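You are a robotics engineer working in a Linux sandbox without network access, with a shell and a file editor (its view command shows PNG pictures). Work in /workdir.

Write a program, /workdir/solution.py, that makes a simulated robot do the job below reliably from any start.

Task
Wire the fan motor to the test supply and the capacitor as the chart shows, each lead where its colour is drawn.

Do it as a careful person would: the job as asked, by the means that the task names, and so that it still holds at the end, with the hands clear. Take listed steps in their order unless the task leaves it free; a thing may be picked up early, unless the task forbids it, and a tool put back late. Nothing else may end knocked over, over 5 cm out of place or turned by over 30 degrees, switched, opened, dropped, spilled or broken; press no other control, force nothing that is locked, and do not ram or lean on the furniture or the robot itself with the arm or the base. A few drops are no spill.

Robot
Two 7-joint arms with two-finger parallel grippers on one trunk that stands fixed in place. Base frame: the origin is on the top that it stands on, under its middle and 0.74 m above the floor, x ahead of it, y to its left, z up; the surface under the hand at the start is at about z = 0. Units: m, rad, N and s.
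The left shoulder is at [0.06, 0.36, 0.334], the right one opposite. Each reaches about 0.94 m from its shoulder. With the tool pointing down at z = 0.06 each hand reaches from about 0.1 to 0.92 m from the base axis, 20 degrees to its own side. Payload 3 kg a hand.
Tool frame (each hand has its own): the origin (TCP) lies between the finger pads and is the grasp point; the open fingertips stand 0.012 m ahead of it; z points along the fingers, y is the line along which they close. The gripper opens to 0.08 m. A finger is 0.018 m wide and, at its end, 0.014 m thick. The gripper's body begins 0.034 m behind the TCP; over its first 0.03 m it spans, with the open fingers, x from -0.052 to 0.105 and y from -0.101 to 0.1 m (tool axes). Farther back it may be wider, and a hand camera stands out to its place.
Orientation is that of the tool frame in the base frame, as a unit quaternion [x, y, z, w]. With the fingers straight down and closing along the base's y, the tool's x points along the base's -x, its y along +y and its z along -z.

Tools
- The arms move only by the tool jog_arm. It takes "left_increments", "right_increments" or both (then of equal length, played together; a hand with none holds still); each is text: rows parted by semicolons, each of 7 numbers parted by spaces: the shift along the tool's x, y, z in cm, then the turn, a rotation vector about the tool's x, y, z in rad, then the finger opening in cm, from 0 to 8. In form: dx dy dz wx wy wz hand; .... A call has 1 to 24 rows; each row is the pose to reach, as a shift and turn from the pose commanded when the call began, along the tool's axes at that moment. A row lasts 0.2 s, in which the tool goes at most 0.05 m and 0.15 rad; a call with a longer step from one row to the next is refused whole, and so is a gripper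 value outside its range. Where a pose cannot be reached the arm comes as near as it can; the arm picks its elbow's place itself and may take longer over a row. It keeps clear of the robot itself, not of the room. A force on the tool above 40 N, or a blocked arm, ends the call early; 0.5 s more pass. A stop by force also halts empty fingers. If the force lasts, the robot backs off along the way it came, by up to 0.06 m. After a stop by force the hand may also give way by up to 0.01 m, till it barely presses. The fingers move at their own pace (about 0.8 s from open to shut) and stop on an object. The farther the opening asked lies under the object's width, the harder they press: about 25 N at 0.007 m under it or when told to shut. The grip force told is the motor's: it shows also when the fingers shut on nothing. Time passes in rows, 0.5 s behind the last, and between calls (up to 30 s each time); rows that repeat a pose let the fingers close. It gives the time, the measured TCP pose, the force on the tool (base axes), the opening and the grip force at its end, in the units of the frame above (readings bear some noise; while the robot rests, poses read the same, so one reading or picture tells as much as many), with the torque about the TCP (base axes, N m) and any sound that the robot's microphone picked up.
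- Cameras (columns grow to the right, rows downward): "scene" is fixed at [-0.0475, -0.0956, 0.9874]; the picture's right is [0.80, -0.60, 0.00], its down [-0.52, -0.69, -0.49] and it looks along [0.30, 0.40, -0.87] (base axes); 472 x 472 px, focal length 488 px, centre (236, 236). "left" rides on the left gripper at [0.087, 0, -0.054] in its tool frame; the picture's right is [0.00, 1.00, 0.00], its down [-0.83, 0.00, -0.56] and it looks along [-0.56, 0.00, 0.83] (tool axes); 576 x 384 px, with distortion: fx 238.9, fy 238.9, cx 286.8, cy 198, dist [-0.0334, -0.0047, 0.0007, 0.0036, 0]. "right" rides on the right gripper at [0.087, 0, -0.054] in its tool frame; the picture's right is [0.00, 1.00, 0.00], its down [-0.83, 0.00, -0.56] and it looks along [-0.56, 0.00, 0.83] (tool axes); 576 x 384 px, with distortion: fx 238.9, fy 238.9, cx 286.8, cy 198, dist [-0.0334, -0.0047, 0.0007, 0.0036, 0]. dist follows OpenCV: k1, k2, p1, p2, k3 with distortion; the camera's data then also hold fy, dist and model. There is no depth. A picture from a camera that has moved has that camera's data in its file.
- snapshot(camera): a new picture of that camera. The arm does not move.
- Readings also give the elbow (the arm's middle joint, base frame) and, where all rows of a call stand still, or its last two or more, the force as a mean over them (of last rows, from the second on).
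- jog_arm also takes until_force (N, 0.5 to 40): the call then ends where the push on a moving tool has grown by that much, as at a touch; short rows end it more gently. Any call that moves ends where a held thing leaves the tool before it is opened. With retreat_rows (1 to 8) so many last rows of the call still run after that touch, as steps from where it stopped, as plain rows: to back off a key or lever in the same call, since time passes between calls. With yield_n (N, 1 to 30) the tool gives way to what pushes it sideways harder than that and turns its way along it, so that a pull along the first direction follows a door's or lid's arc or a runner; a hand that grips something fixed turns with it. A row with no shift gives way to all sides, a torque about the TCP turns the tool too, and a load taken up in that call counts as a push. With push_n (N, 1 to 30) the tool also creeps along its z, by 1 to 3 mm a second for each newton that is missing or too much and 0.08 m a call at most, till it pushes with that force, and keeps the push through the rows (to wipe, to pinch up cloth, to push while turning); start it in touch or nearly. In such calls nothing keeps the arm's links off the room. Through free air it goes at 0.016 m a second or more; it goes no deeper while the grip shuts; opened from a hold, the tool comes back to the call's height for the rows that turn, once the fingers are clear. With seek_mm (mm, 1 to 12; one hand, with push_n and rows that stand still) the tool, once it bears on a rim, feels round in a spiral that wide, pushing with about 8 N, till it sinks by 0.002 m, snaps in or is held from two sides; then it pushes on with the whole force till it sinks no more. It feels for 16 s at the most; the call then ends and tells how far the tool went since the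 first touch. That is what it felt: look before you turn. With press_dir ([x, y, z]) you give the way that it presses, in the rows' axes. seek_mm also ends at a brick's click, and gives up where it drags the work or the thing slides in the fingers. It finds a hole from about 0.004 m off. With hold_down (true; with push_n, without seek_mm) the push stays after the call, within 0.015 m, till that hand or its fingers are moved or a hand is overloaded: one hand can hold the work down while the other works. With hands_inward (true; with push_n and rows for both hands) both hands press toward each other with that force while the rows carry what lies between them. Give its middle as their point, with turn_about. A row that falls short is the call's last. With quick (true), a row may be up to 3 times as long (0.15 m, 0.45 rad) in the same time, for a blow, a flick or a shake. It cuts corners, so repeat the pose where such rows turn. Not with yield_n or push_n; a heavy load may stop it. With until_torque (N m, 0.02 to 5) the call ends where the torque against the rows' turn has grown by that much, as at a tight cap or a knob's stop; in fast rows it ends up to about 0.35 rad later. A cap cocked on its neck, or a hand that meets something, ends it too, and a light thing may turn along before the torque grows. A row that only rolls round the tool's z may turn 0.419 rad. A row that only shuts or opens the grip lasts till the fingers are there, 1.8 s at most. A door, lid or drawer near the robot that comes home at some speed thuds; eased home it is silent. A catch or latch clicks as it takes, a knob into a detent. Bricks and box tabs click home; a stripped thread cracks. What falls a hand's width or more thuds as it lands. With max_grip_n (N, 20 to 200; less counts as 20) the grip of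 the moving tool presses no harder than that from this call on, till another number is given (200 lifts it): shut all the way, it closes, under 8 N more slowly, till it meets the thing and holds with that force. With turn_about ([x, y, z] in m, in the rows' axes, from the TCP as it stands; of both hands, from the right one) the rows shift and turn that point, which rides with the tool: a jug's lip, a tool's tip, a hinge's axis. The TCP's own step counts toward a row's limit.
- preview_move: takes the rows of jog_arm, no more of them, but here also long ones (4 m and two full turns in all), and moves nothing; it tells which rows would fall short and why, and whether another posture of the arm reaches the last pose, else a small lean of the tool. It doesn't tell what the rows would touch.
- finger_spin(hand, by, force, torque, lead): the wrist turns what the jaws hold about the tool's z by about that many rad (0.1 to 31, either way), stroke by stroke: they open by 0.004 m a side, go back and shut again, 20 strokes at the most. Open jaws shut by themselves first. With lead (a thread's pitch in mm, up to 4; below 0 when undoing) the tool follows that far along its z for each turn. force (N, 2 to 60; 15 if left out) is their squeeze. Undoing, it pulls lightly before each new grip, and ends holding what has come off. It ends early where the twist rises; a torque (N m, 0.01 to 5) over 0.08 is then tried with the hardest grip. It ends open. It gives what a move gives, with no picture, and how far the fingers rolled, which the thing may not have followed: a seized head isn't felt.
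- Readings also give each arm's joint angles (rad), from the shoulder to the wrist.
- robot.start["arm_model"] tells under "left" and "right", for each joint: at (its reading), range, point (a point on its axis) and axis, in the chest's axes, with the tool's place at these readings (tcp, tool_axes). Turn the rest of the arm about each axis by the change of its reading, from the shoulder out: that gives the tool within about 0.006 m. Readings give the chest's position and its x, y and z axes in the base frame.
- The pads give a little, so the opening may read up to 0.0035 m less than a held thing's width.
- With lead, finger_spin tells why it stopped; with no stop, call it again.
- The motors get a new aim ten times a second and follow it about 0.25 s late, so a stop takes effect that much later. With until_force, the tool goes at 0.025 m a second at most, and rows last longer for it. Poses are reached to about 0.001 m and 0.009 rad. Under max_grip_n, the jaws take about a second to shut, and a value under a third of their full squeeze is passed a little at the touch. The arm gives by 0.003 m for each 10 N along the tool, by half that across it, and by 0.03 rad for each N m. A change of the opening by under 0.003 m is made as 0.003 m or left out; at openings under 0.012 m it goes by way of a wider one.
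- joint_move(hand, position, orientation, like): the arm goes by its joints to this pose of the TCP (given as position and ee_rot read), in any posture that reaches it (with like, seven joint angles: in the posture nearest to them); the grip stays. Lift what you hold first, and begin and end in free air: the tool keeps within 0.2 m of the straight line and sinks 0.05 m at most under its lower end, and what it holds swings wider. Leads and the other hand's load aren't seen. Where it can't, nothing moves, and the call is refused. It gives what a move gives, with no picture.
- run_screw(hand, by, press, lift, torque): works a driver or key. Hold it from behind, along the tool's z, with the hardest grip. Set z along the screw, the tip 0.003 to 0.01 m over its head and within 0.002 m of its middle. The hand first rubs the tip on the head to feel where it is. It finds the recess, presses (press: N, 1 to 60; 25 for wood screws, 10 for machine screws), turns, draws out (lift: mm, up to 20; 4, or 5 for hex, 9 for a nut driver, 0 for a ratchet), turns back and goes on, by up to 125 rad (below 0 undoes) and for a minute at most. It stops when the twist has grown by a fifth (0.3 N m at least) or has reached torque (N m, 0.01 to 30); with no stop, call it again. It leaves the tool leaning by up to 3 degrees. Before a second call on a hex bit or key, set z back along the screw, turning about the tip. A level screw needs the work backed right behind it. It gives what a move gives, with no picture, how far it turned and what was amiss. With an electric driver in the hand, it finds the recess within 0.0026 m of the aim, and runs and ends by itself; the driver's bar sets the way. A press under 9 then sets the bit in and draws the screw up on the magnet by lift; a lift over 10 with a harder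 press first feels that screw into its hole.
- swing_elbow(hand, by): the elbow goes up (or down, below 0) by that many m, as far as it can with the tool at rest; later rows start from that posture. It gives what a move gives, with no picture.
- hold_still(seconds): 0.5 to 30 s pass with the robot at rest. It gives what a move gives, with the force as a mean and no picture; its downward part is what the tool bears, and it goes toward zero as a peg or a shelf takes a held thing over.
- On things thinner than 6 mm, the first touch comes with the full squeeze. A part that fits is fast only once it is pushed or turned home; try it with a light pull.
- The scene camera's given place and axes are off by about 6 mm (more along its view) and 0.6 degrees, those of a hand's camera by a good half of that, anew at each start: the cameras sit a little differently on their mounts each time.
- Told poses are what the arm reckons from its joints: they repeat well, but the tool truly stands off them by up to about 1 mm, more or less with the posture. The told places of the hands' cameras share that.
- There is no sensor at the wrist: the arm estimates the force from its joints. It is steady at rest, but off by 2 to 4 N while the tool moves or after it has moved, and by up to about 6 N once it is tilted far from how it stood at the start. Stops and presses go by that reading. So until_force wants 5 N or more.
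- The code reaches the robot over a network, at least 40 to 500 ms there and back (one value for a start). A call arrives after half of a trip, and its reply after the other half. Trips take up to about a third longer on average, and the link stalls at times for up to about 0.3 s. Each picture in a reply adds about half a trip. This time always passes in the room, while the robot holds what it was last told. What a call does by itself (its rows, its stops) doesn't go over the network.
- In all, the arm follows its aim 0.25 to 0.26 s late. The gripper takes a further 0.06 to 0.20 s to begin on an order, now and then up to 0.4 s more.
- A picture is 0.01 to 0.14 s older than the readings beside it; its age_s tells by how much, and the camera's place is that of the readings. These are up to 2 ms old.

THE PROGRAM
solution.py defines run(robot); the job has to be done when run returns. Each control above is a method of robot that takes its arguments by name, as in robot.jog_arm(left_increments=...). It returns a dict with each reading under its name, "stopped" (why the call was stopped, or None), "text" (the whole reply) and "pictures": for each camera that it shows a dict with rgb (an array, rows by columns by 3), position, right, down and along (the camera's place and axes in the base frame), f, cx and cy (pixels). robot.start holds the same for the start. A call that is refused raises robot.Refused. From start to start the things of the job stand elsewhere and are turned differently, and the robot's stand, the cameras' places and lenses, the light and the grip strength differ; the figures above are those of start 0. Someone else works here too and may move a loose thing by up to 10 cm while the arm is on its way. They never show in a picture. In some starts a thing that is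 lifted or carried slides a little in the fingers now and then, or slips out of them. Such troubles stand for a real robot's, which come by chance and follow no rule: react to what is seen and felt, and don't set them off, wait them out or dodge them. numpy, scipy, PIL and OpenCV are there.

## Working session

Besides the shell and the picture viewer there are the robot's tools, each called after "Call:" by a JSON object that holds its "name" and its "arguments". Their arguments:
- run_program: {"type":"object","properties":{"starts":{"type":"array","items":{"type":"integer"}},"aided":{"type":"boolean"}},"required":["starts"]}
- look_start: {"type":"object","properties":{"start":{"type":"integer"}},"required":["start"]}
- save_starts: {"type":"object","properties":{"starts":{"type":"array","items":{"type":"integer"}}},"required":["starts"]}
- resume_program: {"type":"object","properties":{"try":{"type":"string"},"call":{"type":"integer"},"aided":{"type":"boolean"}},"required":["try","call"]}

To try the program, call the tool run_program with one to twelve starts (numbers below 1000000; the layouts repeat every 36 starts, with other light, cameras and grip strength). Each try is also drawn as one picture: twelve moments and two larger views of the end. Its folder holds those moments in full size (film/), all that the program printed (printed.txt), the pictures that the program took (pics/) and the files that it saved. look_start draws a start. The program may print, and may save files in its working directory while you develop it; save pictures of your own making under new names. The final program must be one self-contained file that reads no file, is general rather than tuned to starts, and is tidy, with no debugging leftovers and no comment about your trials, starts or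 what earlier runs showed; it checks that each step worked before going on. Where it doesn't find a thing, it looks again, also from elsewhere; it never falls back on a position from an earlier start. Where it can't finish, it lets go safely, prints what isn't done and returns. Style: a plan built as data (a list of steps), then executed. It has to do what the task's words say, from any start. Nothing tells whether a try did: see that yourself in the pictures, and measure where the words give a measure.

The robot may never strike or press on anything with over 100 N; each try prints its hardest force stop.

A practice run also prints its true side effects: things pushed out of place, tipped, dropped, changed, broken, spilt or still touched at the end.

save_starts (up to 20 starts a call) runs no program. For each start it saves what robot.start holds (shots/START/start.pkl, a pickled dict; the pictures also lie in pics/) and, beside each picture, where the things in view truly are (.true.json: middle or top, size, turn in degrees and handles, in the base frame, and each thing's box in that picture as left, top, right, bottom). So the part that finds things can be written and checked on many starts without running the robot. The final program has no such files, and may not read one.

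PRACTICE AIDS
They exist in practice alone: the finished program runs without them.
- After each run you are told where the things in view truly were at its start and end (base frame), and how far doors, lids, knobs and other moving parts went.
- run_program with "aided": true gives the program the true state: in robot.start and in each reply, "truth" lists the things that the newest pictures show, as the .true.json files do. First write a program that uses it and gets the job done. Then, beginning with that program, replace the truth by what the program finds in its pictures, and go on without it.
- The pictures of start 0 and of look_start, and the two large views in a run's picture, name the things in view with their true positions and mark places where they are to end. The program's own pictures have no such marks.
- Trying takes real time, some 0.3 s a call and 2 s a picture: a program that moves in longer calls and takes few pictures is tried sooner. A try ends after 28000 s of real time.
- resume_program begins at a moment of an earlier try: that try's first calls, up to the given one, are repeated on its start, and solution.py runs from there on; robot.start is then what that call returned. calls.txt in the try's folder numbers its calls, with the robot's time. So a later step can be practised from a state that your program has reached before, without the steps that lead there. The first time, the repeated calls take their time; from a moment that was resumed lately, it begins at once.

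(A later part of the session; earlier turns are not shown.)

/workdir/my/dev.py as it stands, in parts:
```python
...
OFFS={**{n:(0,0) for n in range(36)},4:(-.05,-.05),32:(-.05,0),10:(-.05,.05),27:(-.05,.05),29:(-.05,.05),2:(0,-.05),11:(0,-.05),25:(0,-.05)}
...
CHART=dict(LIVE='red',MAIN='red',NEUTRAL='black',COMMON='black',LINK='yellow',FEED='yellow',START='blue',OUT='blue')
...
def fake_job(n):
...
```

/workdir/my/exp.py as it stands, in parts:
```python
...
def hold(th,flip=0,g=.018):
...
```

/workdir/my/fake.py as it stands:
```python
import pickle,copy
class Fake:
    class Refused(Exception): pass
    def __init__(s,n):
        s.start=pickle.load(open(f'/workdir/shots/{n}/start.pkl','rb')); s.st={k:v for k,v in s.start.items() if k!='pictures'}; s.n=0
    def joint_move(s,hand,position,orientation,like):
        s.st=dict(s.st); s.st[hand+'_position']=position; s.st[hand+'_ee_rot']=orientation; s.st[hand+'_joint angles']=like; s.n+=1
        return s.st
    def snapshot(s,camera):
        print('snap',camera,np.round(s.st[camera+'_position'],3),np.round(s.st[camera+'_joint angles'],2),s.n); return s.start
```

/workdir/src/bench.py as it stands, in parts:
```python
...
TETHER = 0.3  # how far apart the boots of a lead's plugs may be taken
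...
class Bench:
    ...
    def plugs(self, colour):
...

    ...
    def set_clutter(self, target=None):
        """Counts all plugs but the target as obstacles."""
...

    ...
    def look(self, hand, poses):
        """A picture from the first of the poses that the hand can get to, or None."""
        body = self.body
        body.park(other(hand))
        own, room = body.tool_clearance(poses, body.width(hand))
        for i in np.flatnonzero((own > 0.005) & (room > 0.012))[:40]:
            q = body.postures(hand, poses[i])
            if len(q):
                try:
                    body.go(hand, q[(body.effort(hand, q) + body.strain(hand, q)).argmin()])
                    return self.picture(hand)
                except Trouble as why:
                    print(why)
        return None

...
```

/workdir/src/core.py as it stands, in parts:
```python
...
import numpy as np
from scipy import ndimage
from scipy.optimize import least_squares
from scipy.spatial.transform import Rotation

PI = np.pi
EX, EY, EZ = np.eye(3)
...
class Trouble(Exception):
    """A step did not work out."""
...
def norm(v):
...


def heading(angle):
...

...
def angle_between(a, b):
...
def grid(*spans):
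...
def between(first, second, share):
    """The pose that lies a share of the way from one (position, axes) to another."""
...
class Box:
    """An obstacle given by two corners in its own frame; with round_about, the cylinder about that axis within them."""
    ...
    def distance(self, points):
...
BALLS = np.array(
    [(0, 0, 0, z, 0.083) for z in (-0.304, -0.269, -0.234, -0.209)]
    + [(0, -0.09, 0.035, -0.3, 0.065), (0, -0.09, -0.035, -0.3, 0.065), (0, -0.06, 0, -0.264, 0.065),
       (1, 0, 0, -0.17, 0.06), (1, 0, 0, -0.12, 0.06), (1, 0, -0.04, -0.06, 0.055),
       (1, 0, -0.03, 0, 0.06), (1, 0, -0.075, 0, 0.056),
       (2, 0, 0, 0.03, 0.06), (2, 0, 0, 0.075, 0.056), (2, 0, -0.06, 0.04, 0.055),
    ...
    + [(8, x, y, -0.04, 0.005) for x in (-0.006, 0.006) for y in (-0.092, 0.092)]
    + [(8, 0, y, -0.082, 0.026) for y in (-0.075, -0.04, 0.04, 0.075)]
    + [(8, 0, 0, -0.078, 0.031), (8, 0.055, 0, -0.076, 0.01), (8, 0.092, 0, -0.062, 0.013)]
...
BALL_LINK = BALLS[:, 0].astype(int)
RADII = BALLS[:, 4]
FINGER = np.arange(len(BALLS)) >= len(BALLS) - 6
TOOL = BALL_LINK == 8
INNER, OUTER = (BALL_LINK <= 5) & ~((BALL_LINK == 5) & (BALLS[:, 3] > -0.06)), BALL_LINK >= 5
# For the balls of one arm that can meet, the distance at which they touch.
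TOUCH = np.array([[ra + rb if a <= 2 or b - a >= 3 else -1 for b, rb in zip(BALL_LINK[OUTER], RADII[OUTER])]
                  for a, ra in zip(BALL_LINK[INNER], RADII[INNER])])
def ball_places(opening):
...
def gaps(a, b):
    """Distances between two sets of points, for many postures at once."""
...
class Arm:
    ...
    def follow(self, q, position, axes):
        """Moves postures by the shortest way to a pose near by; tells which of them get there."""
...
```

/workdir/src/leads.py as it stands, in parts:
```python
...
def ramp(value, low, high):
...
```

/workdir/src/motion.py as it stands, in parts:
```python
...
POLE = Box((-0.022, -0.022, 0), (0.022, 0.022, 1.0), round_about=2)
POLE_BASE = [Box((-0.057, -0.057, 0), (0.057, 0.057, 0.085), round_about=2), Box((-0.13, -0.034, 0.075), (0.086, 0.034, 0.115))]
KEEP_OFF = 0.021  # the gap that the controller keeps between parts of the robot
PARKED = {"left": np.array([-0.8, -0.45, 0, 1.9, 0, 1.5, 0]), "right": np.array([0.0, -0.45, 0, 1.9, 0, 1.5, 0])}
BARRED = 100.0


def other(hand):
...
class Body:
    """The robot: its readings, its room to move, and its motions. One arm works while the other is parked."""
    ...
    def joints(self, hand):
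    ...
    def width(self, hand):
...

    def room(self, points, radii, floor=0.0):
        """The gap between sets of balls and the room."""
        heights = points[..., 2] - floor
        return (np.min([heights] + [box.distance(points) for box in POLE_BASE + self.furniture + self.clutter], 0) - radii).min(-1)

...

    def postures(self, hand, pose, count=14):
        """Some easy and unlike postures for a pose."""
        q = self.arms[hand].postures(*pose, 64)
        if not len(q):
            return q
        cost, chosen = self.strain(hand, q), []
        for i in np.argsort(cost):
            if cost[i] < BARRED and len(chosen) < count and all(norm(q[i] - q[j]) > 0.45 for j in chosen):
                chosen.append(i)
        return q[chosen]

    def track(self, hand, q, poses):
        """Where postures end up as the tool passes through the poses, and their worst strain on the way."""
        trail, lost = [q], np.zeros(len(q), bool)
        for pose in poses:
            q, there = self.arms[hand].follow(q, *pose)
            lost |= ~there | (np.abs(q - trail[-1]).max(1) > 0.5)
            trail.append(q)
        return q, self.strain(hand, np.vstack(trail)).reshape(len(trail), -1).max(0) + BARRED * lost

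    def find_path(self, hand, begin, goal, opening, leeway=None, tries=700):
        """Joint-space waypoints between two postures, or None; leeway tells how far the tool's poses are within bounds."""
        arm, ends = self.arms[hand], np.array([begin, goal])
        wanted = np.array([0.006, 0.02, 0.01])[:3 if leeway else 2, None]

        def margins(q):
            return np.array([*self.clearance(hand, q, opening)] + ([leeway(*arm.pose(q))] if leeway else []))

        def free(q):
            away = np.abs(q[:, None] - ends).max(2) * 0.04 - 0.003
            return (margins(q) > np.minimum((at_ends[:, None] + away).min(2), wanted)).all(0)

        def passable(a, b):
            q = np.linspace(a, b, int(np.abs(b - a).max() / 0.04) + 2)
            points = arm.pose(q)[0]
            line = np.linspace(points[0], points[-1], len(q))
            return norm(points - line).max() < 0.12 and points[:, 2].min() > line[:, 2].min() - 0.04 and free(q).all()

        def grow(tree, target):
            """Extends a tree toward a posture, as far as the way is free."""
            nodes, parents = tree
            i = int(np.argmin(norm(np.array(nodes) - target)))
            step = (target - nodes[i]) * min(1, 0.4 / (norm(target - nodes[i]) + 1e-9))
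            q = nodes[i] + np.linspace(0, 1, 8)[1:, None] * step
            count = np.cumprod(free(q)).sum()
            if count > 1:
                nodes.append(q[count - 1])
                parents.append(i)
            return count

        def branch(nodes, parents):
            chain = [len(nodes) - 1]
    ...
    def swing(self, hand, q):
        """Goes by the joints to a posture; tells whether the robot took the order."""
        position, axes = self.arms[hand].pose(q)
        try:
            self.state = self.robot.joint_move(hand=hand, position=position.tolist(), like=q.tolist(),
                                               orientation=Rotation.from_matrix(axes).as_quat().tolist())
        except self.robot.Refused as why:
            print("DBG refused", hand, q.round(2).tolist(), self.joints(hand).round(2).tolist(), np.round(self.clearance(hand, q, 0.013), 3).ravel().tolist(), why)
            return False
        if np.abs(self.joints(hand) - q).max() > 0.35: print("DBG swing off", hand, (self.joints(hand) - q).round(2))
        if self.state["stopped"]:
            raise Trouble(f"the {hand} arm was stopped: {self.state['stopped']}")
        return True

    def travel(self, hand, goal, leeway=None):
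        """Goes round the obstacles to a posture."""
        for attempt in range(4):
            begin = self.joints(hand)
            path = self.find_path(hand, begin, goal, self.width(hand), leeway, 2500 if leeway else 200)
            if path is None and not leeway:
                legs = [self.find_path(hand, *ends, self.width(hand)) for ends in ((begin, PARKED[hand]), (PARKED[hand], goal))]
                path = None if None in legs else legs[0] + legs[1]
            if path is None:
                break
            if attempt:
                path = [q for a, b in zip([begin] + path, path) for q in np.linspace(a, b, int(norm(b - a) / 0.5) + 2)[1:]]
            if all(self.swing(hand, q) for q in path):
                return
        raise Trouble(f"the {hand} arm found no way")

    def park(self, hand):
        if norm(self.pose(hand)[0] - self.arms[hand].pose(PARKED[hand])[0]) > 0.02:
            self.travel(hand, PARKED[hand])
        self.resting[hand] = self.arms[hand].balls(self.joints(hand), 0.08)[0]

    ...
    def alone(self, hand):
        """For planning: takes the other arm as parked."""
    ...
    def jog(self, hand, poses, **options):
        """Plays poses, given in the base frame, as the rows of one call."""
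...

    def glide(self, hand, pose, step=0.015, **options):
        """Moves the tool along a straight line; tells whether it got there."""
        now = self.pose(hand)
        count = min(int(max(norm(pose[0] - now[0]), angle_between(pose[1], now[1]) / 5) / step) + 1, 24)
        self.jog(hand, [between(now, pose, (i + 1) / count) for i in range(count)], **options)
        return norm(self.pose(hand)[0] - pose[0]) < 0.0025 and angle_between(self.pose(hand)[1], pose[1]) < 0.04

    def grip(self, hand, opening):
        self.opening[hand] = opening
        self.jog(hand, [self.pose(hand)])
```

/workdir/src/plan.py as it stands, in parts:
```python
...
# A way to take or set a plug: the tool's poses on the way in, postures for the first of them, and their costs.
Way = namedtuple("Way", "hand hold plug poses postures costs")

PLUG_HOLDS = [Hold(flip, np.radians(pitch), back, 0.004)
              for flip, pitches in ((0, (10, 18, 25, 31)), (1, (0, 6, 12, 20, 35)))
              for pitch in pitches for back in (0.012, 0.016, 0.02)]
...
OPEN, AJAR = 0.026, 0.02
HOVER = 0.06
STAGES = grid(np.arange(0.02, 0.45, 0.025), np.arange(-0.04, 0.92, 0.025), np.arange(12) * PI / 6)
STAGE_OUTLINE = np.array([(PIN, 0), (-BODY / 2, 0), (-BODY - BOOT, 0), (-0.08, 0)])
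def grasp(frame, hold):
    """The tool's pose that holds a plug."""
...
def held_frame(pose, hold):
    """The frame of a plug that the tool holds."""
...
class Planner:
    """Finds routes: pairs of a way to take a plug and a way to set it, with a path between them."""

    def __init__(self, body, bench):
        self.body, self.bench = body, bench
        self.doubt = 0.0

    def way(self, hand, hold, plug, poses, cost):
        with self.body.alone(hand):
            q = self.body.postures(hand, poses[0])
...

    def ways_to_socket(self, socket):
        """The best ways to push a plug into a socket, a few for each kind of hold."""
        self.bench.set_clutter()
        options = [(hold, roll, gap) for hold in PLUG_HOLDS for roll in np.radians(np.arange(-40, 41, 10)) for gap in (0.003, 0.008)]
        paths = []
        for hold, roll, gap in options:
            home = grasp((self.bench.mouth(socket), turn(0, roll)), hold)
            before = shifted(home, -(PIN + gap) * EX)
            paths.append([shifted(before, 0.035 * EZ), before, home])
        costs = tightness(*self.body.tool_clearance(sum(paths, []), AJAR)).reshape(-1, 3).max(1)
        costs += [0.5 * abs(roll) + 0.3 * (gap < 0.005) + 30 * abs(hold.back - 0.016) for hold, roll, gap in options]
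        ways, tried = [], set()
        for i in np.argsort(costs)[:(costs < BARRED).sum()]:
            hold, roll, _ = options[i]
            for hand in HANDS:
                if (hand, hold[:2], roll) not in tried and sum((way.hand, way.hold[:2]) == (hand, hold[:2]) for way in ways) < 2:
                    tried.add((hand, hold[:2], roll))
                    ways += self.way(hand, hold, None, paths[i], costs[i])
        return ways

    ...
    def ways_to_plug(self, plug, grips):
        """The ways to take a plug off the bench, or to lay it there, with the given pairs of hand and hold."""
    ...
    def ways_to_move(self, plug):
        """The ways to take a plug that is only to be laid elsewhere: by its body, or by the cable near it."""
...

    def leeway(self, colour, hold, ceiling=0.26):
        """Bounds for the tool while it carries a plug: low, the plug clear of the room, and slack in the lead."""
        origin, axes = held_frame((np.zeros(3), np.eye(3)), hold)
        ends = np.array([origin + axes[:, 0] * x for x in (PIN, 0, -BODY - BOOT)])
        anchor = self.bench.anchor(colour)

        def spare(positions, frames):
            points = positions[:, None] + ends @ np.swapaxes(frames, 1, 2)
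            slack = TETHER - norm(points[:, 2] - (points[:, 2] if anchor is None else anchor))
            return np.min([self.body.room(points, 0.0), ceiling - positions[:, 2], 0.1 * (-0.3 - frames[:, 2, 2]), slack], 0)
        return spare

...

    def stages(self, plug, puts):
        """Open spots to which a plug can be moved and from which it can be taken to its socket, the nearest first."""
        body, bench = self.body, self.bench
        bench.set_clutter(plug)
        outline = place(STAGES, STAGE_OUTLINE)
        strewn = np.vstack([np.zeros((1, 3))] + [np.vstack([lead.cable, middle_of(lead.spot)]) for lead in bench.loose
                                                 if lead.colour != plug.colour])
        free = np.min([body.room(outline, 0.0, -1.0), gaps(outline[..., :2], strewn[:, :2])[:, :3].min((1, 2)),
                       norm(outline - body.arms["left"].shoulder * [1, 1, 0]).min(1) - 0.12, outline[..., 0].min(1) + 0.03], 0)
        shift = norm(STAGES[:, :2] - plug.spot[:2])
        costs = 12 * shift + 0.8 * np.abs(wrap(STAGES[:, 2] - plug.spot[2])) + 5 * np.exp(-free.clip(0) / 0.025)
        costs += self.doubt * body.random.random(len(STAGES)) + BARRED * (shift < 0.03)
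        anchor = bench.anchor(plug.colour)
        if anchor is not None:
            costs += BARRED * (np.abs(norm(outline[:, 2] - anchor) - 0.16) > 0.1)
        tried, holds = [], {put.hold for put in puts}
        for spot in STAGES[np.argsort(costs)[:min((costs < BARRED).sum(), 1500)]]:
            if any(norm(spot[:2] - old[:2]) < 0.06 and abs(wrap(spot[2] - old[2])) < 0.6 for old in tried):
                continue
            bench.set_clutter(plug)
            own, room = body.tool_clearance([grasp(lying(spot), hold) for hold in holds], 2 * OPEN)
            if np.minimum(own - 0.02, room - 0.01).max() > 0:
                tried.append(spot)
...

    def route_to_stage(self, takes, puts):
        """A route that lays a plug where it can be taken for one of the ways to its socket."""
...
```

View /workdir/my/z.png

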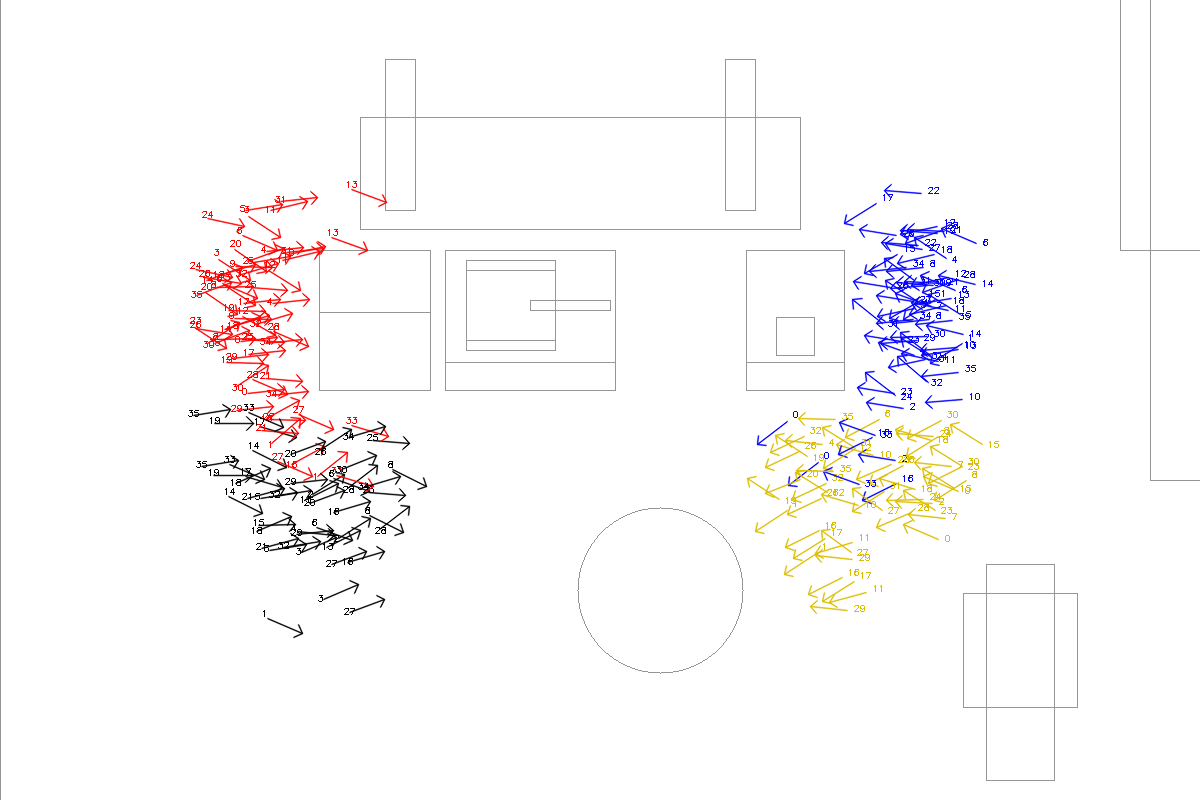

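```bash
cd /workdir && mkdir -p bak && cp -r src bak/src_020 && python - <<'E'
import re
s=open('src/core.py').read()
s=s.replace("from scipy import ndimage\nfrom scipy.optimize import least_squares\n","from scipy import ndimage\nfrom scipy.linalg import block_diag\nfrom scipy.optimize import least_squares\nfrom scipy.sparse.csgraph import dijkstra\n")
s=s.replace("""    + [(8, 0, y, -0.082, 0.026)""","""    + [(8, x, y, -0.06, 0.009) for x in (-0.011, 0.011) for y in (-0.091, 0.091)]
    + [(8, 0, y, -0.082, 0.026)""")
s=s.replace("""INNER, OUTER = (BALL_LINK <= 5) & ~((BALL_LINK == 5) & (BALLS[:, 3] > -0.06)), BALL_LINK >= 5""","""INNER, OUTER = (BALL_LINK > 0) & (BALL_LINK < 5 + (BALLS[:, 3] < -0.06)), BALL_LINK >= 5""")
open('src/core.py','w').write(s)

s=open('src/motion.py').read()
a=s.index("    def room(self"); b=s.index("    def postures(self")
s=s[:a]+'''    def room(self, points, floor=0.0):
        """How far points are from the bench and what stands on it."""
        return np.min([points[..., 2] - floor] + [box.distance(points) for box in POLE_BASE + self.furniture + self.clutter], 0)

    def tool_clearance(self, poses, opening):
        """For each pose of a hand: the gap to the robot's feet and pole beyond what must be kept, and to the room."""
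        points = np.array([position + ball_places(opening)[TOOL] @ axes.T for position, axes in poses])
        feet = np.vstack([balls[BALL_LINK == 0] for balls in self.resting.values()])
        own = np.minimum((gaps(points, feet) - np.tile(RADII[BALL_LINK == 0], 2)).min(2), POLE.distance(points))
        return (own - RADII[TOOL]).min(1) - KEEP_OFF, (self.room(points, -0.02 * FINGER[TOOL]) - RADII[TOOL]).min(1)

    def clearance(self, hand, q, opening, floor=0.0):
        """The same two gaps for postures of an arm, ball by ball."""
        balls = self.arms[hand].balls(q, opening)
        bulky, foot, moving, far = RADII > 0.011, BALL_LINK == 0, BALL_LINK > 1, BALL_LINK > 3
        still, sizes = np.vstack([self.resting[other(hand)][bulky], balls[0, foot]]), np.r_[RADII[bulky], RADII[foot]]
        own, room = np.ones((2,) + balls.shape[:2])
        own[:, moving] = POLE.distance(balls[:, moving]) - RADII[moving]
        own[:, far] = np.minimum(own[:, far], (gaps(balls[:, far], still) - sizes).min(2) - RADII[far])
        own[:, OUTER] = np.minimum(own[:, OUTER], (gaps(balls[:, INNER], balls[:, OUTER]) - TOUCH).min(1))
        room[:, moving] = self.room(balls[:, moving], floor) - RADII[moving]
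        return own - KEEP_OFF, room

    def strain(self, hand, q):
        """A cost for how near the arm's links come to stops and obstacles."""
        own, room = (gap[:, ~TOOL].min(1) for gap in self.clearance(hand, q, 0.02))
        slack = self.arms[hand].slack(q)
        cost = 2 * np.exp(-own.clip(0) / 0.012) + 2 * np.exp(-room.clip(0) / 0.015) + 3 * np.exp(-slack.clip(0) / 0.1)
        return cost + BARRED * ((own < 0) | (room < 0.005) | (slack < 0.04))

'''+s[b:]
a=s.index("    def track(self"); b=s.index("        def passable(a, b)")
s=s[:a]+'''    def track(self, hand, q, poses):
        """The paths of postures as the tool passes through the poses, and which of them are lost on the way."""
        paths, lost = [], np.zeros(len(q), bool)
        for pose in poses:
            last = q
            q, there = self.arms[hand].follow(q, *pose)
            lost |= ~there | (np.abs(q - last).max(1) > 0.6)
            paths.append(q)
        return np.stack(paths, 1), lost

    def crowding(self, hand, paths, free, leeway):
        """How hard paths press on their bounds, from 0 to TOUCHING and beyond; the tool counts at its free poses only."""
        arm, q = self.arms[hand], paths.reshape(-1, 7)
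        counted = np.resize(free, len(q))[:, None]
        spaces = [np.where(counted | ~TOOL, gap, 1) for gap in self.clearance(hand, q, 0.013)]
        spaces += [np.where(counted, leeway(*arm.pose(q)), 1), 0.1 * (q - arm.range[:, 0]), 0.1 * (arm.range[:, 1] - q)]
        return np.logaddexp(0, TOUCHING - np.hstack(spaces) / 0.004).reshape(paths.shape[:-1] + (-1,))

    def ease(self, hand, path, poses, free, leeway):
        """Bends a path away from its bounds, keeping strictly to the poses that are not free; gives its cost too."""
        places, frames = (np.array(part) for part in zip(*poses))
        weights = np.repeat(np.where(free[:, None], [30, 3], [1500, 300]), 3, 1)
        steps = np.diff(np.eye(len(path)), axis=0)
        smooth = np.kron(40 * steps.T @ steps, np.eye(7))
        best = (np.inf, path, BARRED)
        for count in range(16):
            paths = path + 1e-5 * np.eye(8, 7, -1)[:, None]
            position, axes = self.arms[hand].pose(paths.reshape(-1, 7))
            spin = Rotation.from_matrix(axes @ np.tile(frames, (8, 1, 1)).swapaxes(1, 2)).as_rotvec()
            astray = np.c_[position - np.tile(places, (8, 1)), spin].reshape(8, -1, 6) * weights
            misses = np.concatenate([astray, self.crowding(hand, paths, free, leeway)], -1)
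            total = (misses[0] ** 2).sum() + path.ravel() @ smooth @ path.ravel()
            if total < best[0]:
                gain, worst = best[0] - total, np.abs(misses[0]).max()
                best = (total, path, worst + total / 50 + BARRED * (worst > TOUCHING - 0.5 or np.abs(steps @ path).max() > 0.5))
                if gain < 0.02 * total:
                    break
            slopes = np.moveaxis(misses[1:] - misses[0], 0, 1) / 1e-5
            curve = block_diag(*slopes @ slopes.swapaxes(1, 2)) + smooth + (3 + 2 * count) * np.eye(path.size)
            step = np.linalg.solve(curve, (slopes @ misses[0, ..., None]).ravel() + smooth @ path.ravel())
            path = path - step.reshape(-1, 7) * min(1, 0.25 / np.abs(step).max())
        return best[1:]

    def find_path(self, hand, begin, goal, tries):
        """Joint-space waypoints for an empty hand between two postures, or None."""
        arm, ends = self.arms[hand], np.array([begin, goal])
        wanted = np.array([[0.016], [0.02], [0.012]])

        def margins(q):
            return np.array([gap.min(1) for gap in self.clearance(hand, q, self.width(hand), CABLE_LAYER)] + [0.1 * arm.slack(q)])

        def free(q):
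            away = np.abs(q[:, None] - ends).max(2) * 0.04 - 0.003
            return (margins(q) > np.minimum((at_ends[:, None] + away).min(2), wanted)).all(0)

'''+s[b:]
s=s.replace("BARRED = 100.0\n","CABLE_LAYER = 0.04  # empty hands travel above the cables\nBARRED, TOUCHING = 100.0, 3.5\n")
s=s.replace("np.round(self.clearance(hand, q, 0.013), 3).ravel().tolist()","np.min(self.clearance(hand, q, 0.013), 2).round(3).ravel().tolist()")
a=s.index("    def travel(self"); b=s.index("    def park(self")
s=s[:a]+'''    def travel(self, hand, goal):
        """Goes round the obstacles to a posture. A leg that the robot refuses is gone in short steps."""
        for _ in range(3):
            begin = self.joints(hand)
            path = self.find_path(hand, begin, goal, 200)
            if path is None:
                legs = [self.find_path(hand, *ends, 700) for ends in ((begin, PARKED[hand]), (PARKED[hand], goal))]
                if None in legs:
                    break
                path = legs[0] + legs[1]
            for q in path:
                begin = self.joints(hand)
                if not self.swing(hand, q):
                    self.sweep(hand, np.linspace(begin, q, int(norm(q - begin) / 0.15) + 2)[1:], 25)
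                if np.abs(self.joints(hand) - q).max() > 0.4:
                    break
            else:
                return
        raise Trouble(f"the {hand} arm found no way")

    def sweep(self, hand, path, force):
        """Takes the tool gently along a path of postures; the arm is set right where it drifts from them."""
        for part in np.array_split(path, -(-len(path) // 5)):
            there = self.glide(hand, *map(self.arms[hand].pose, part), until_force=force)
            print("DBG sweep", there, (self.joints(hand) - part[-1]).round(2), self.pose(hand)[0].round(3), self.state["stopped"])
            if self.state["stopped"]:
                raise Trouble(f"the {hand} hand was held up on its way")
            if not there or np.abs(self.joints(hand) - part[-1]).max() > 0.25:
                self.swing(hand, part[-1])

'''+s[b:]
a=s.index("    def glide(self"); b=s.index("    def grip(self")
s=s[:a]+'''    def glide(self, hand, *poses, step=0.02, until_force=15):
        """Moves the tool in straight lines through poses, until it is held up; tells whether it got there."""
        rows = []
        for first, second in zip((self.pose(hand),) + poses, poses):
            count = int(max(norm(second[0] - first[0]), angle_between(second[1], first[1]) / 6) / step) + 1
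            rows += [between(first, second, (i + 1) / count) for i in range(count)]
        for i in range(0, len(rows), 24):
            if self.jog(hand, rows[i:i + 24], until_force=until_force)["stopped"]:
                break
        return norm(self.pose(hand)[0] - poses[-1][0]) < 0.0025 and angle_between(self.pose(hand)[1], poses[-1][1]) < 0.04

'''+s[b:]
open('src/motion.py','w').write(s)

s=open('src/bench.py').read()
s=s.replace("np.flatnonzero((own > 0.005) & (room > 0.012))","np.flatnonzero((own > 0.014) & (room > 0.012))")
open('src/bench.py','w').write(s)

s=open('src/plan.py').read()
s=s.replace('''Way = namedtuple("Way", "hand hold plug poses postures costs")
''','''Way = namedtuple("Way", "hand hold plug poses postures costs")
# A way to take a plug, a way to set it, and the postures from the first pose of the one to the first of the other.
Route = namedtuple("Route", "take put path cost")
''')
s=s.replace("HOVER = 0.06\n","HOVER, CARRY = 0.06, 0.085\nLANES = grid(np.arange(-0.08, 0.6, 0.02), np.arange(-0.14, 1.0, 0.02), [0.0])\n")
a=s.index('    """Finds routes: pairs'); b=s.index("    def ways_to_socket(self")
s=s[:a]+'''    """Finds routes for the plugs. It shuns the tool's poses at which something has gone wrong."""

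    def __init__(self, body, bench):
        self.body, self.bench = body, bench
        self.failures = []
        self.lanes = None

    def doubt(self, pose):
        return sum(4 * np.exp(-(norm(pose[0] - position) / 0.025) ** 2 - (angle_between(pose[1], axes) / 0.3) ** 2)
                   for position, axes in self.failures)

    def way(self, hand, hold, plug, poses, cost):
        body = self.body
        with body.alone(hand):
            q = body.postures(hand, poses[0])
            if not len(q):
                return []
            paths, lost = body.track(hand, q, [between(a, b, share) for a, b in zip(poses, poses[1:]) for share in (0, 0.5, 1)])
            costs = body.strain(hand, paths.reshape(-1, 7)).reshape(len(q), -1).max(1) + BARRED * lost
        costs += cost + (hand == "right") + self.doubt(poses[-1])
        return [Way(hand, hold, plug, poses, q[costs < BARRED], costs[costs < BARRED])] if costs.min() < BARRED else []

'''+s[b:]
a=s.index("    def leeway(self"); b=s.index("    def stages(self")
s=s[:a]+'''    def leeway(self, colour, hold):
        """The gaps that a carried plug must keep: to the room, and the slack in its lead."""
        origin, axes = held_frame((np.zeros(3), np.eye(3)), hold)
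        ends = np.array([origin + axes[:, 0] * x for x in (PIN, 0, -BODY - BOOT)])
        anchor = self.bench.anchor(colour)

        def spare(positions, frames):
            points = positions[:, None] + ends @ np.swapaxes(frames, 1, 2)
            slack = TETHER + 0.03 - norm(points[:, 2] - (points[:, 2] if anchor is None else anchor))
            return np.c_[self.body.room(points), slack]
        return spare

    def lane(self, begin, end):
        """Points along the bench between two places that lead round the panels' front, so that a cable stays free."""
        if self.lanes is None:
            supply, motor, capacitor = np.c_[self.bench.panels, np.zeros(3)]
            blocks = [Box((0, -0.055, -1), (1, 0.055, 1), panel) for panel in (supply, capacitor)]
            blocks += [Box((0, -0.085, -1), (1, 0.1, 1), motor), Box((-1, -0.06, -1), (0.09, 0.06, 1)),
                       Box((-1, -0.09, -1), (0.09, 0.09, 1), self.body.arms["left"].shoulder)]
            toll = 1 + 8 * np.exp(-np.min([block.distance(LANES) for block in blocks], 0) / 0.02)
            lengths = gaps(LANES, LANES)
            self.lanes = lengths * (lengths < 0.046) * (toll + toll[:, None])
        first, last = gaps(np.array([begin, end]), LANES).argmin(1)
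        previous, nodes = dijkstra(self.lanes, indices=last, return_predecessors=True)[1], [first]
        while nodes[-1] != last:
            nodes.append(previous[nodes[-1]])
        points = np.vstack([begin, LANES[nodes[1:-1]] + CARRY * EZ, end])
        points[1:-1] = (points[:-2] + 2 * points[1:-1] + points[2:]) / 4
        return points

    def carrying(self, take, put):
        """The tool's poses from above a plug to above its goal: low, and turned the short way before the panels."""
        (begin, first), (end, last) = (held_frame(way.poses[0], way.hold) for way in (take, put))
        middle = np.array([-BODY / 2, 0, 0])
        points = self.lane(begin + first @ middle, end + last @ middle)
        lengths = np.r_[0, np.cumsum(norm(np.diff(points, axis=0)))] + 1e-6
        faces, across = self.bench.panels.T
        passing = (points[:, 0] < faces.max()) & (points[:, 1] > across[2] - 0.03) & (points[:, 1] < across[0] + 0.03)
        turned = min(max(np.r_[lengths[passing], 1][0], 0.06), lengths[-1])
        spin = angle_between(first, last)
        effort = lengths / 0.025 + spin / 0.2 * ramp(lengths, 0, turned)
        poses = []
        for length in np.interp(np.linspace(0, effort[-1], int(effort[-1]) + 3), effort, lengths):
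            axes = between((begin, first), (end, last), min(length / turned, 1))[1]
            poses.append(grasp((np.array([np.interp(length, lengths, part) for part in points.T]) - axes @ middle, axes), take.hold))
        return poses

    def join(self, take, put):
        """The route by a way to take a plug and a way to set it."""
        body, hand = self.body, take.hand
        self.bench.set_clutter(take.plug)
        carried, leeway = self.carrying(take, put), self.leeway(take.plug.colour, take.hold)
        poses = take.poses[:0:-1] + carried + put.poses[1:]
        free = np.pad(np.ones(len(carried) - 2, bool), (len(take.poses), len(put.poses)))
        with body.alone(hand):
            paths = np.vstack([body.track(hand, put.postures, poses[::-1])[0][:, ::-1], body.track(hand, take.postures, poses)[0]])
            rough = (body.crowding(hand, paths, free & False, leeway) ** 2).sum((1, 2)) + 40 * (np.diff(paths, axis=1) ** 2).sum((1, 2))
            path, cost = body.ease(hand, paths[rough.argmin()], poses, free, leeway)
        path = path[len(take.poses) - 1:][:len(carried)]
        print("DBG   route", take.plug.colour, take.plug.spot.round(3), hand, take.hold.flip, round(np.degrees(take.hold.pitch)), take.hold.back, take.hold.site and np.round(take.hold.site, 2), "cost", round(take.costs.min(), 1), round(put.costs.min(), 1), round(cost, 1), len(path))
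        return Route(take, put, path, cost + take.costs.min() + put.costs.min() + 0.1 * body.effort(hand, path[0]))

    def route(self, takes, puts, count=8):
        """The best route by some ways to take a plug and some to set it, or None."""
        pairs = [(take, put) for take in takes for put in puts if take[:2] == put[:2]]
        costs = np.array([(take.costs[:, None] + put.costs + 0.7 * norm(take.postures[:, None] - put.postures)).min()
                          for take, put in pairs])
        best = None
        for _ in range(min(count, len(pairs))):
            take, put = pairs[costs.argmin()]
            if best and costs.min() > best.cost - 1:
                break
            costs[costs.argmin()] = np.inf
            costs += [0.7 * (way.plug is take.plug and (way.hand, way.hold.flip) == (take.hand, take.hold.flip)) for way, _ in pairs]
            route = self.join(take, put)
            if route.cost < (best.cost if best else BARRED):
                best = route
        return best

    def twist(self, plug, mate, socket):
        """A cost for the turns that a lead is left with if this plug is seated before its mate."""
        mouth = self.bench.mouth(socket)
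        inward = np.sign(self.bench.panels[1, 1] - mouth[1]) * heading(plug.spot[2] + PI / 2)
        if (mate.spot - plug.spot) @ inward < 0:
            return 2
        return 5 * (mate.spot[0] > mouth[0] - 0.085)

    def route_to_socket(self, plugs, socket, puts):
        takes = []
        for plug in plugs:
            self.bench.set_clutter(plug)
            twist = sum(self.twist(plug, mate, socket) for mate in plugs if mate is not plug)
            takes += [way._replace(costs=way.costs + twist) for way in self.ways_to_plug(plug, {put[:2] for put in puts})]
        return self.route(takes, puts)

'''+s[b:]
s=s.replace("body.room(outline, 0.0, -1.0), gaps","body.room(outline, -1.0).min(1), gaps")
s=s.replace("        costs += self.doubt * body.random.random(len(STAGES)) + BARRED * (shift < 0.03)\n","        costs += 0.5 * len(self.failures) * body.random.random(len(STAGES)) + BARRED * (shift < 0.03)\n")
open('src/plan.py','w').write(s)
E
cat > my/t2.py <<'E'
exec(open('/workdir/my/dev.py').read())
V=os.environ.get('V')
for n in map(int,sys.argv[1:]):
    P=print
    if not V: print=lambda *a:None
    j=fake_job(n); b=j.body; pl=j.planner; b.park('right'); out=[]; t=time.time()
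    for sock in ("FEED", "LINK", "OUT", "START", "NEUTRAL", "COMMON", "LIVE", "MAIN"):
        c=CHART[sock]; S=j.bench.plugs(c); print(sock,round(time.time()-t,1))
        if not S: out.append('?'); j.bench.seated.add(sock); continue
        puts=pl.ways_to_socket(sock)
        r=pl.route_to_socket(S,sock,puts); tag=''
        if not r and puts:
            takes=sorted((w for p in S for w in pl.ways_to_move(p)),key=lambda w:w.costs.min()); r=pl.route_to_stage(takes,puts); tag=('c' if r[0].hold.site else 'm')+f'{norm(r[0].plug.spot[:2]-r[1].plug.spot[:2])*100:.0f}' if r else f'--{len(takes)}'
        if r: sp=r[0].plug; out.append(f"{r[0].hand[0]}{r[0].hold.flip}/{np.degrees(r[0].hold.pitch):.0f}{'' if len(S)<2 else 'FR'[int(sp.spot[0]==max(p.spot[0] for p in S))]}{tag}:{r.cost:.0f}")
        else: out.append(tag or 'NOPUT'); sp=S[0]
        j.bench.loose=[p for p in j.bench.loose if p is not sp]; j.bench.seated.add(sock)
    print=P
    print(f'{n:2} {str(OFFS[n]):14}',' '.join(f'{o:13}' for o in out),round(time.time()-t),flush=True)
E
export OMP_NUM_THREADS=1; V=1 python my/t2.py 16
```

```text
FEED 0.0
DBG   route yellow [0.107 0.226 2.025] left 0 10 0.02 None cost 0.8 1.3 106.8 17
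DBG   route yellow [0.107 0.226 2.025] left 0 10 0.016 None cost 1.1 1.4 2.9 17
LINK 1.8
DBG   route yellow [0.06  0.203 2.025] left 0 10 0.016 None cost 0.6 1.5 135.2 28
DBG   route yellow [0.06  0.203 2.025] left 0 10 0.016 None cost 0.6 1.6 121.7 28
DBG   route yellow [0.06  0.203 2.025] left 0 18 0.016 None cost 2.0 1.0 1043.8 28
DBG   route yellow [0.06  0.203 2.025] left 1 35 0.012 None cost 3.7 2.0 288.6 28
DBG   route yellow [0.06  0.203 2.025] left 0 18 0.02 None cost 2.1 2.5 249.1 28
DBG   route yellow [0.06  0.203 2.025] left 1 35 0.012 None cost 3.7 4.2 302.9 28
DBG   route yellow [0.06  0.203 2.025] left 0 31 0.012 None cost 3.3 1.9 286.5 28
DBG   route yellow [0.06  0.203 2.025] left 0 31 0.012 None cost 3.3 2.4 329.8 28
DBG   route yellow [0.095 0.185 1.047] left 0 10 0.016 None cost 1.7 1.5 134.6 23
DBG   route yellow [0.095 0.185 1.047] left 0 10 0.016 None cost 1.7 1.6 138.8 23
DBG   route yellow [0.12  0.06  2.618] left 1 20 0.02 None cost 0.3 1.4 106.7 34
DBG   route yellow [0.12  0.06  2.618] left 0 18 0.02 None cost 0.7 2.5 148.9 34
DBG   route yellow [0.095 0.21  2.618] left 0 18 0.016 None cost 1.2 1.0 119.5 29
DBG   route yellow [0.095 0.21  2.618] left 0 10 0.016 None cost 1.0 1.5 110.1 29
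DBG   route yellow [0.295 0.11  2.094] left 0 18 0.016 None cost 0.0 1.0 144.4 32
DBG   route yellow [0.295 0.11  2.094] left 1 20 0.02 None cost 0.0 1.4 4.3 32
DBG   route yellow [0.06  0.203 2.025] right 0 25 0.012 None cost 1.3 1.1 1.0 14
OUT 15.9
DBG   route blue [0.154 0.149 2.042] left 1 20 0.016 None cost 3.0 1.2 113.0 17
DBG   route blue [0.154 0.149 2.042] left 0 10 0.016 None cost 3.8 0.8 2.9 17
DBG   route blue [0.154 0.149 2.042] right 1 20 0.016 None cost 3.7 1.4 0.5 17
START 18.2
DBG   route blue [0.145 0.135 2.094] left 1 6 0.016 None cost 0.9 3.9 239.6 26
DBG   route blue [0.145 0.135 2.094] left 1 0 0.02 None cost 0.5 6.2 109.5 26
DBG   route blue [0.22  0.11  2.094] left 1 6 0.016 None cost 3.7 3.9 200.5 27
DBG   route blue [0.22  0.11  2.094] left 1 0 0.02 None cost 3.6 6.2 154.2 27
DBG   route blue [0.27  0.06  2.094] left 1 6 0.016 None cost 3.0 3.9 200.2 30
DBG   route blue [0.27  0.06  2.094] left 1 0 0.02 None cost 3.1 6.2 154.0 30
DBG   route blue [0.195 0.11  1.047] left 1 6 0.016 None cost 1.0 3.9 4.3 22
DBG   route blue [0.2   0.173 2.042] left 1 15 0.0 [-0.06 -0.    0.  ] cost 3.5 0.7 0.4 10
NEUTRAL 23.3
DBG   route black [ 0.145  0.659 -1.292] left 1 35 0.016 None cost 0.1 0.8 0.8 14
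COMMON 23.9
DBG   route black [ 0.095  0.645 -1.292] left 1 20 0.016 None cost 0.1 0.6 105.3 17
DBG   route black [ 0.095  0.645 -1.292] left 0 25 0.016 None cost 0.1 0.5 105.8 17
DBG   route black [ 0.095  0.645 -1.292] left 1 35 0.016 None cost 0.0 0.4 105.9 17
DBG   route black [ 0.095  0.645 -1.292] left 0 31 0.016 None cost 0.2 0.6 105.8 17
DBG   route black [ 0.095  0.645 -1.292] left 0 10 0.02 None cost 0.5 0.6 107.4 17
DBG   route black [ 0.095  0.645 -1.292] left 1 20 0.016 None cost 0.1 1.4 106.1 17
DBG   route black [ 0.095  0.645 -1.292] left 0 18 0.02 None cost 0.1 1.2 106.4 17
DBG   route black [ 0.095  0.645 -1.292] left 1 35 0.016 None cost 0.0 1.8 107.1 17
DBG   route black [0.095 0.61  4.712] left 1 20 0.016 None cost 0.2 0.6 105.4 17
DBG   route black [0.095 0.61  4.712] left 0 25 0.016 None cost 0.2 0.5 105.9 17
DBG   route black [0.095 0.685 5.236] left 1 20 0.016 None cost 0.0 0.6 105.2 17
DBG   route black [0.095 0.685 5.236] left 0 10 0.02 None cost 0.1 0.6 106.9 16
DBG   route black [0.12 0.61 5.76] left 0 10 0.02 None cost 0.7 0.6 1.1 11
DBG   route black [ 0.095  0.645 -1.292] left 1 40 0.022 None cost 0.0 0.1 0.3 9
LIVE 29.5
DBG   route red [ 0.199  0.705 -1.065] left 1 35 0.016 None cost 2.1 0.4 0.3 12
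MAIN 30.2
DBG   route red [ 0.245  0.73  -1.065] left 0 10 0.016 None cost 0.3 2.0 108.8 19
DBG   route red [ 0.245  0.73  -1.065] left 0 18 0.016 None cost 0.1 2.0 109.1 19
DBG   route red [ 0.245  0.73  -1.065] left 0 25 0.02 None cost 0.0 2.7 109.8 19
DBG   route red [ 0.245  0.73  -1.065] left 1 35 0.016 None cost 0.7 3.9 110.0 20
DBG   route red [ 0.245  0.73  -1.065] left 0 31 0.02 None cost 0.2 3.2 110.0 19
DBG   route red [ 0.245  0.73  -1.065] left 0 10 0.016 None cost 0.3 3.3 109.7 19
DBG   route red [0.22  0.785 5.236] left 0 10 0.016 None cost 0.0 2.0 108.8 21
DBG   route red [0.22  0.785 5.236] left 1 20 0.016 None cost 0.0 2.2 109.2 21
DBG   route red [0.295 0.785 5.236] left 0 10 0.016 None cost 0.0 2.0 108.7 22
DBG   route red [0.295 0.785 5.236] left 1 20 0.016 None cost 0.0 2.2 109.2 23
DBG   route red [0.17  0.735 5.236] left 0 10 0.016 None cost 0.0 2.0 108.3 19
DBG   route red [0.17  0.735 5.236] left 1 20 0.016 None cost 0.0 2.2 109.2 19
DBG   route red [0.145 0.81  5.236] left 0 10 0.016 None cost 0.0 2.0 108.8 22
DBG   route red [0.145 0.81  5.236] left 1 20 0.016 None cost 0.1 2.2 109.3 23
DBG   route red [0.22  0.76  4.189] left 0 10 0.016 None cost 3.2 2.0 108.8 25
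DBG   route red [0.22  0.76  4.189] left 1 20 0.016 None cost 3.0 2.2 109.3 26
DBG   route red [0.245 0.785 0.   ] left 0 10 0.016 None cost 3.1 2.0 104.3 16
DBG   route red [0.245 0.785 0.   ] left 1 20 0.016 None cost 3.1 2.2 3.1 16
DBG   route red [ 0.245  0.73  -1.065] left 0 0 0.0 [-0.06  0.    0.  ] cost 2.8 0.0 0.3 10
16 (0, 0)         l0/10R:6      r0/25m25:4    r1/20F:6      l1/15c6:5     l1/35R:2      l1/40m4:1     l1/35F:3      l0/0c6:3      39
```

```bash
cd /workdir && cat > my/t9.py <<'E'
exec(open('/workdir/my/dev.py').read())
_e=Body.ease
def ease(self,hand,path,poses,free,leeway):
    t=time.time(); p,c=_e(self,hand,path,poses,free,leeway)
    if c>=float(os.environ.get('C',100)):
        C=self.crowding(hand,p,free,leeway); i,k=np.unravel_index(C.argmax(),C.shape); nb=len(BALLS)
        what=('own',BALLS[k].tolist()) if k<nb else ('room',BALLS[k-nb].tolist()) if k<2*nb else ('lee',k-2*nb) if k<2*nb+4 else ('joint',(k-2*nb-4)%7)
        P,A=self.arms[hand].pose(p); dev=norm(P-np.array([x[0] for x in poses])); 
        print('      worst',round(C.max(),1),what,'at',i,'/',len(p),P[i].round(3),'dev',dev.max().round(3),'ang',angle_between(A,np.array([x[1] for x in poses])).max().round(2),'jump',np.abs(np.diff(p,axis=0)).max().round(2),np.abs(np.diff(p,axis=0)).max(1).argmax(),'t',round(time.time()-t,2))
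    return p,c
Body.ease=ease
exec(open('/workdir/my/t2.py').read().split('\n',1)[1])
E
export OMP_NUM_THREADS=1; V=1 python my/t9.py 16 | cut -c1-170 | awk '/^[A-Z]+ [0-9]/{n=0} n++<11'
```

```text
FEED 0.0
      worst 4.5 ('joint', np.int64(3)) at 18 / 20 [0.213 0.243 0.052] dev 0.035 ang 0.15 jump 0.57 17 t 0.13
DBG   route yellow [0.107 0.226 2.025] left 0 10 0.02 None cost 0.8 1.3 106.8 17
DBG   route yellow [0.107 0.226 2.025] left 0 10 0.016 None cost 1.1 1.4 2.9 17
LINK 1.8
      worst 14.0 ('joint', np.int64(4)) at 29 / 31 [0.217 0.471 0.051] dev 0.069 ang 0.69 jump 0.48 0 t 0.62
DBG   route yellow [0.06  0.203 2.025] left 0 10 0.016 None cost 0.6 1.5 135.2 28
      worst 6.1 ('own', [5.0, 0.0, 0.03, 0.0, 0.05]) at 1 / 31 [0.073 0.179 0.075] dev 0.127 ang 0.94 jump 1.25 20 t 0.66
DBG   route yellow [0.06  0.203 2.025] left 0 10 0.016 None cost 0.6 1.6 121.7 28
      worst 42.7 ('joint', np.int64(3)) at 0 / 31 [0.068 0.186 0.017] dev 0.117 ang 0.96 jump 1.68 22 t 0.4
DBG   route yellow [0.06  0.203 2.025] left 0 18 0.016 None cost 2.0 1.0 1043.8 28
      worst 26.4 ('joint', np.int64(2)) at 13 / 31 [0.196 0.163 0.076] dev 0.202 ang 0.82 jump 1.35 11 t 0.52
DBG   route yellow [0.06  0.203 2.025] left 1 35 0.012 None cost 3.7 2.0 288.6 28
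      worst 39.6 ('joint', np.int64(4)) at 1 / 31 [0.078 0.166 0.071] dev 0.201 ang 1.22 jump 1.67 15 t 0.66
DBG   route yellow [0.06  0.203 2.025] left 0 18 0.02 None cost 2.1 2.5 249.1 28
OUT 16.6
      worst 6.4 ('joint', np.int64(3)) at 17 / 20 [0.215 0.202 0.086] dev 0.021 ang 0.39 jump 0.92 17 t 0.35
DBG   route blue [0.154 0.149 2.042] left 1 20 0.016 None cost 3.0 1.2 113.0 17
DBG   route blue [0.154 0.149 2.042] left 0 10 0.016 None cost 3.8 0.8 2.9 17
DBG   route blue [0.154 0.149 2.042] right 1 20 0.016 None cost 3.7 1.4 0.5 17
START 19.0
      worst 41.4 ('joint', np.int64(6)) at 26 / 29 [0.221 0.43  0.081] dev 0.109 ang 1.11 jump 1.48 25 t 0.38
DBG   route blue [0.145 0.135 2.094] left 1 6 0.016 None cost 0.9 3.9 239.6 26
      worst 5.8 ('own', [6.0, 0.088, 0.02, 0.0, 0.047]) at 26 / 29 [0.22  0.425 0.083] dev 0.022 ang 0.33 jump 0.55 0 t 0.23
DBG   route blue [0.145 0.135 2.094] left 1 0 0.02 None cost 0.5 6.2 109.5 26
      worst 29.7 ('joint', np.int64(6)) at 29 / 30 [0.244 0.431 0.057] dev 0.124 ang 0.74 jump 0.64 27 t 0.51
DBG   route blue [0.22  0.11  2.094] left 1 6 0.016 None cost 3.7 3.9 200.5 27
      worst 20.2 ('joint', np.int64(4)) at 0 / 30 [0.23  0.093 0.014] dev 0.048 ang 1.37 jump 0.71 1 t 0.21
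DBG   route blue [0.22  0.11  2.094] left 1 0 0.02 None cost 3.6 6.2 154.2 27
      worst 29.9 ('joint', np.int64(6)) at 32 / 33 [0.244 0.431 0.057] dev 0.116 ang 0.74 jump 0.66 29 t 0.51
DBG   route blue [0.27  0.06  2.094] left 1 6 0.016 None cost 3.0 3.9 200.2 30
NEUTRAL 24.3
DBG   route black [ 0.145  0.659 -1.292] left 1 35 0.016 None cost 0.1 0.8 0.8 14
COMMON 24.9
      worst 4.1 ('joint', np.int64(3)) at 17 / 20 [0.214 0.552 0.087] dev 0.027 ang 0.14 jump 0.23 17 t 0.11
DBG   route black [ 0.095  0.645 -1.292] left 1 20 0.016 None cost 0.1 0.6 105.3 17
      worst 4.4 ('joint', np.int64(3)) at 17 / 20 [0.213 0.552 0.087] dev 0.027 ang 0.14 jump 0.29 17 t 0.11
DBG   route black [ 0.095  0.645 -1.292] left 0 25 0.016 None cost 0.1 0.5 105.8 17
      worst 4.7 ('joint', np.int64(3)) at 17 / 20 [0.21  0.552 0.088] dev 0.041 ang 0.13 jump 0.22 17 t 0.1
DBG   route black [ 0.095  0.645 -1.292] left 1 35 0.016 None cost 0.0 0.4 105.9 17
      worst 4.6 ('joint', np.int64(3)) at 17 / 20 [0.212 0.552 0.088] dev 0.042 ang 0.14 jump 0.23 17 t 0.1
DBG   route black [ 0.095  0.645 -1.292] left 0 31 0.016 None cost 0.2 0.6 105.8 17
      worst 5.1 ('joint', np.int64(3)) at 17 / 20 [0.212 0.55  0.086] dev 0.064 ang 0.29 jump 0.59 17 t 0.16
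DBG   route black [ 0.095  0.645 -1.292] left 0 10 0.02 None cost 0.5 0.6 107.4 17
LIVE 30.5
DBG   route red [ 0.199  0.705 -1.065] left 1 35 0.016 None cost 2.1 0.4 0.3 12
MAIN 31.1
      worst 6.4 ('joint', np.int64(3)) at 19 / 22 [0.217 0.512 0.086] dev 0.044 ang 0.26 jump 0.34 18 t 0.14
DBG   route red [ 0.245  0.73  -1.065] left 0 10 0.016 None cost 0.3 2.0 108.8 19
      worst 6.7 ('joint', np.int64(3)) at 19 / 22 [0.215 0.512 0.087] dev 0.057 ang 0.23 jump 0.33 19 t 0.25
DBG   route red [ 0.245  0.73  -1.065] left 0 18 0.016 None cost 0.1 2.0 109.1 19
      worst 7.2 ('joint', np.int64(3)) at 19 / 22 [0.209 0.512 0.087] dev 0.059 ang 0.21 jump 0.33 19 t 0.17
DBG   route red [ 0.245  0.73  -1.065] left 0 25 0.02 None cost 0.0 2.7 109.8 19
      worst 7.3 ('joint', np.int64(3)) at 20 / 23 [0.21  0.512 0.087] dev 0.066 ang 0.19 jump 0.28 20 t 0.15
DBG   route red [ 0.245  0.73  -1.065] left 1 35 0.016 None cost 0.7 3.9 110.0 20
      worst 7.3 ('joint', np.int64(3)) at 19 / 22 [0.208 0.512 0.087] dev 0.064 ang 0.19 jump 0.3 19 t 0.28
DBG   route red [ 0.245  0.73  -1.065] left 0 31 0.02 None cost 0.2 3.2 110.0 19
```

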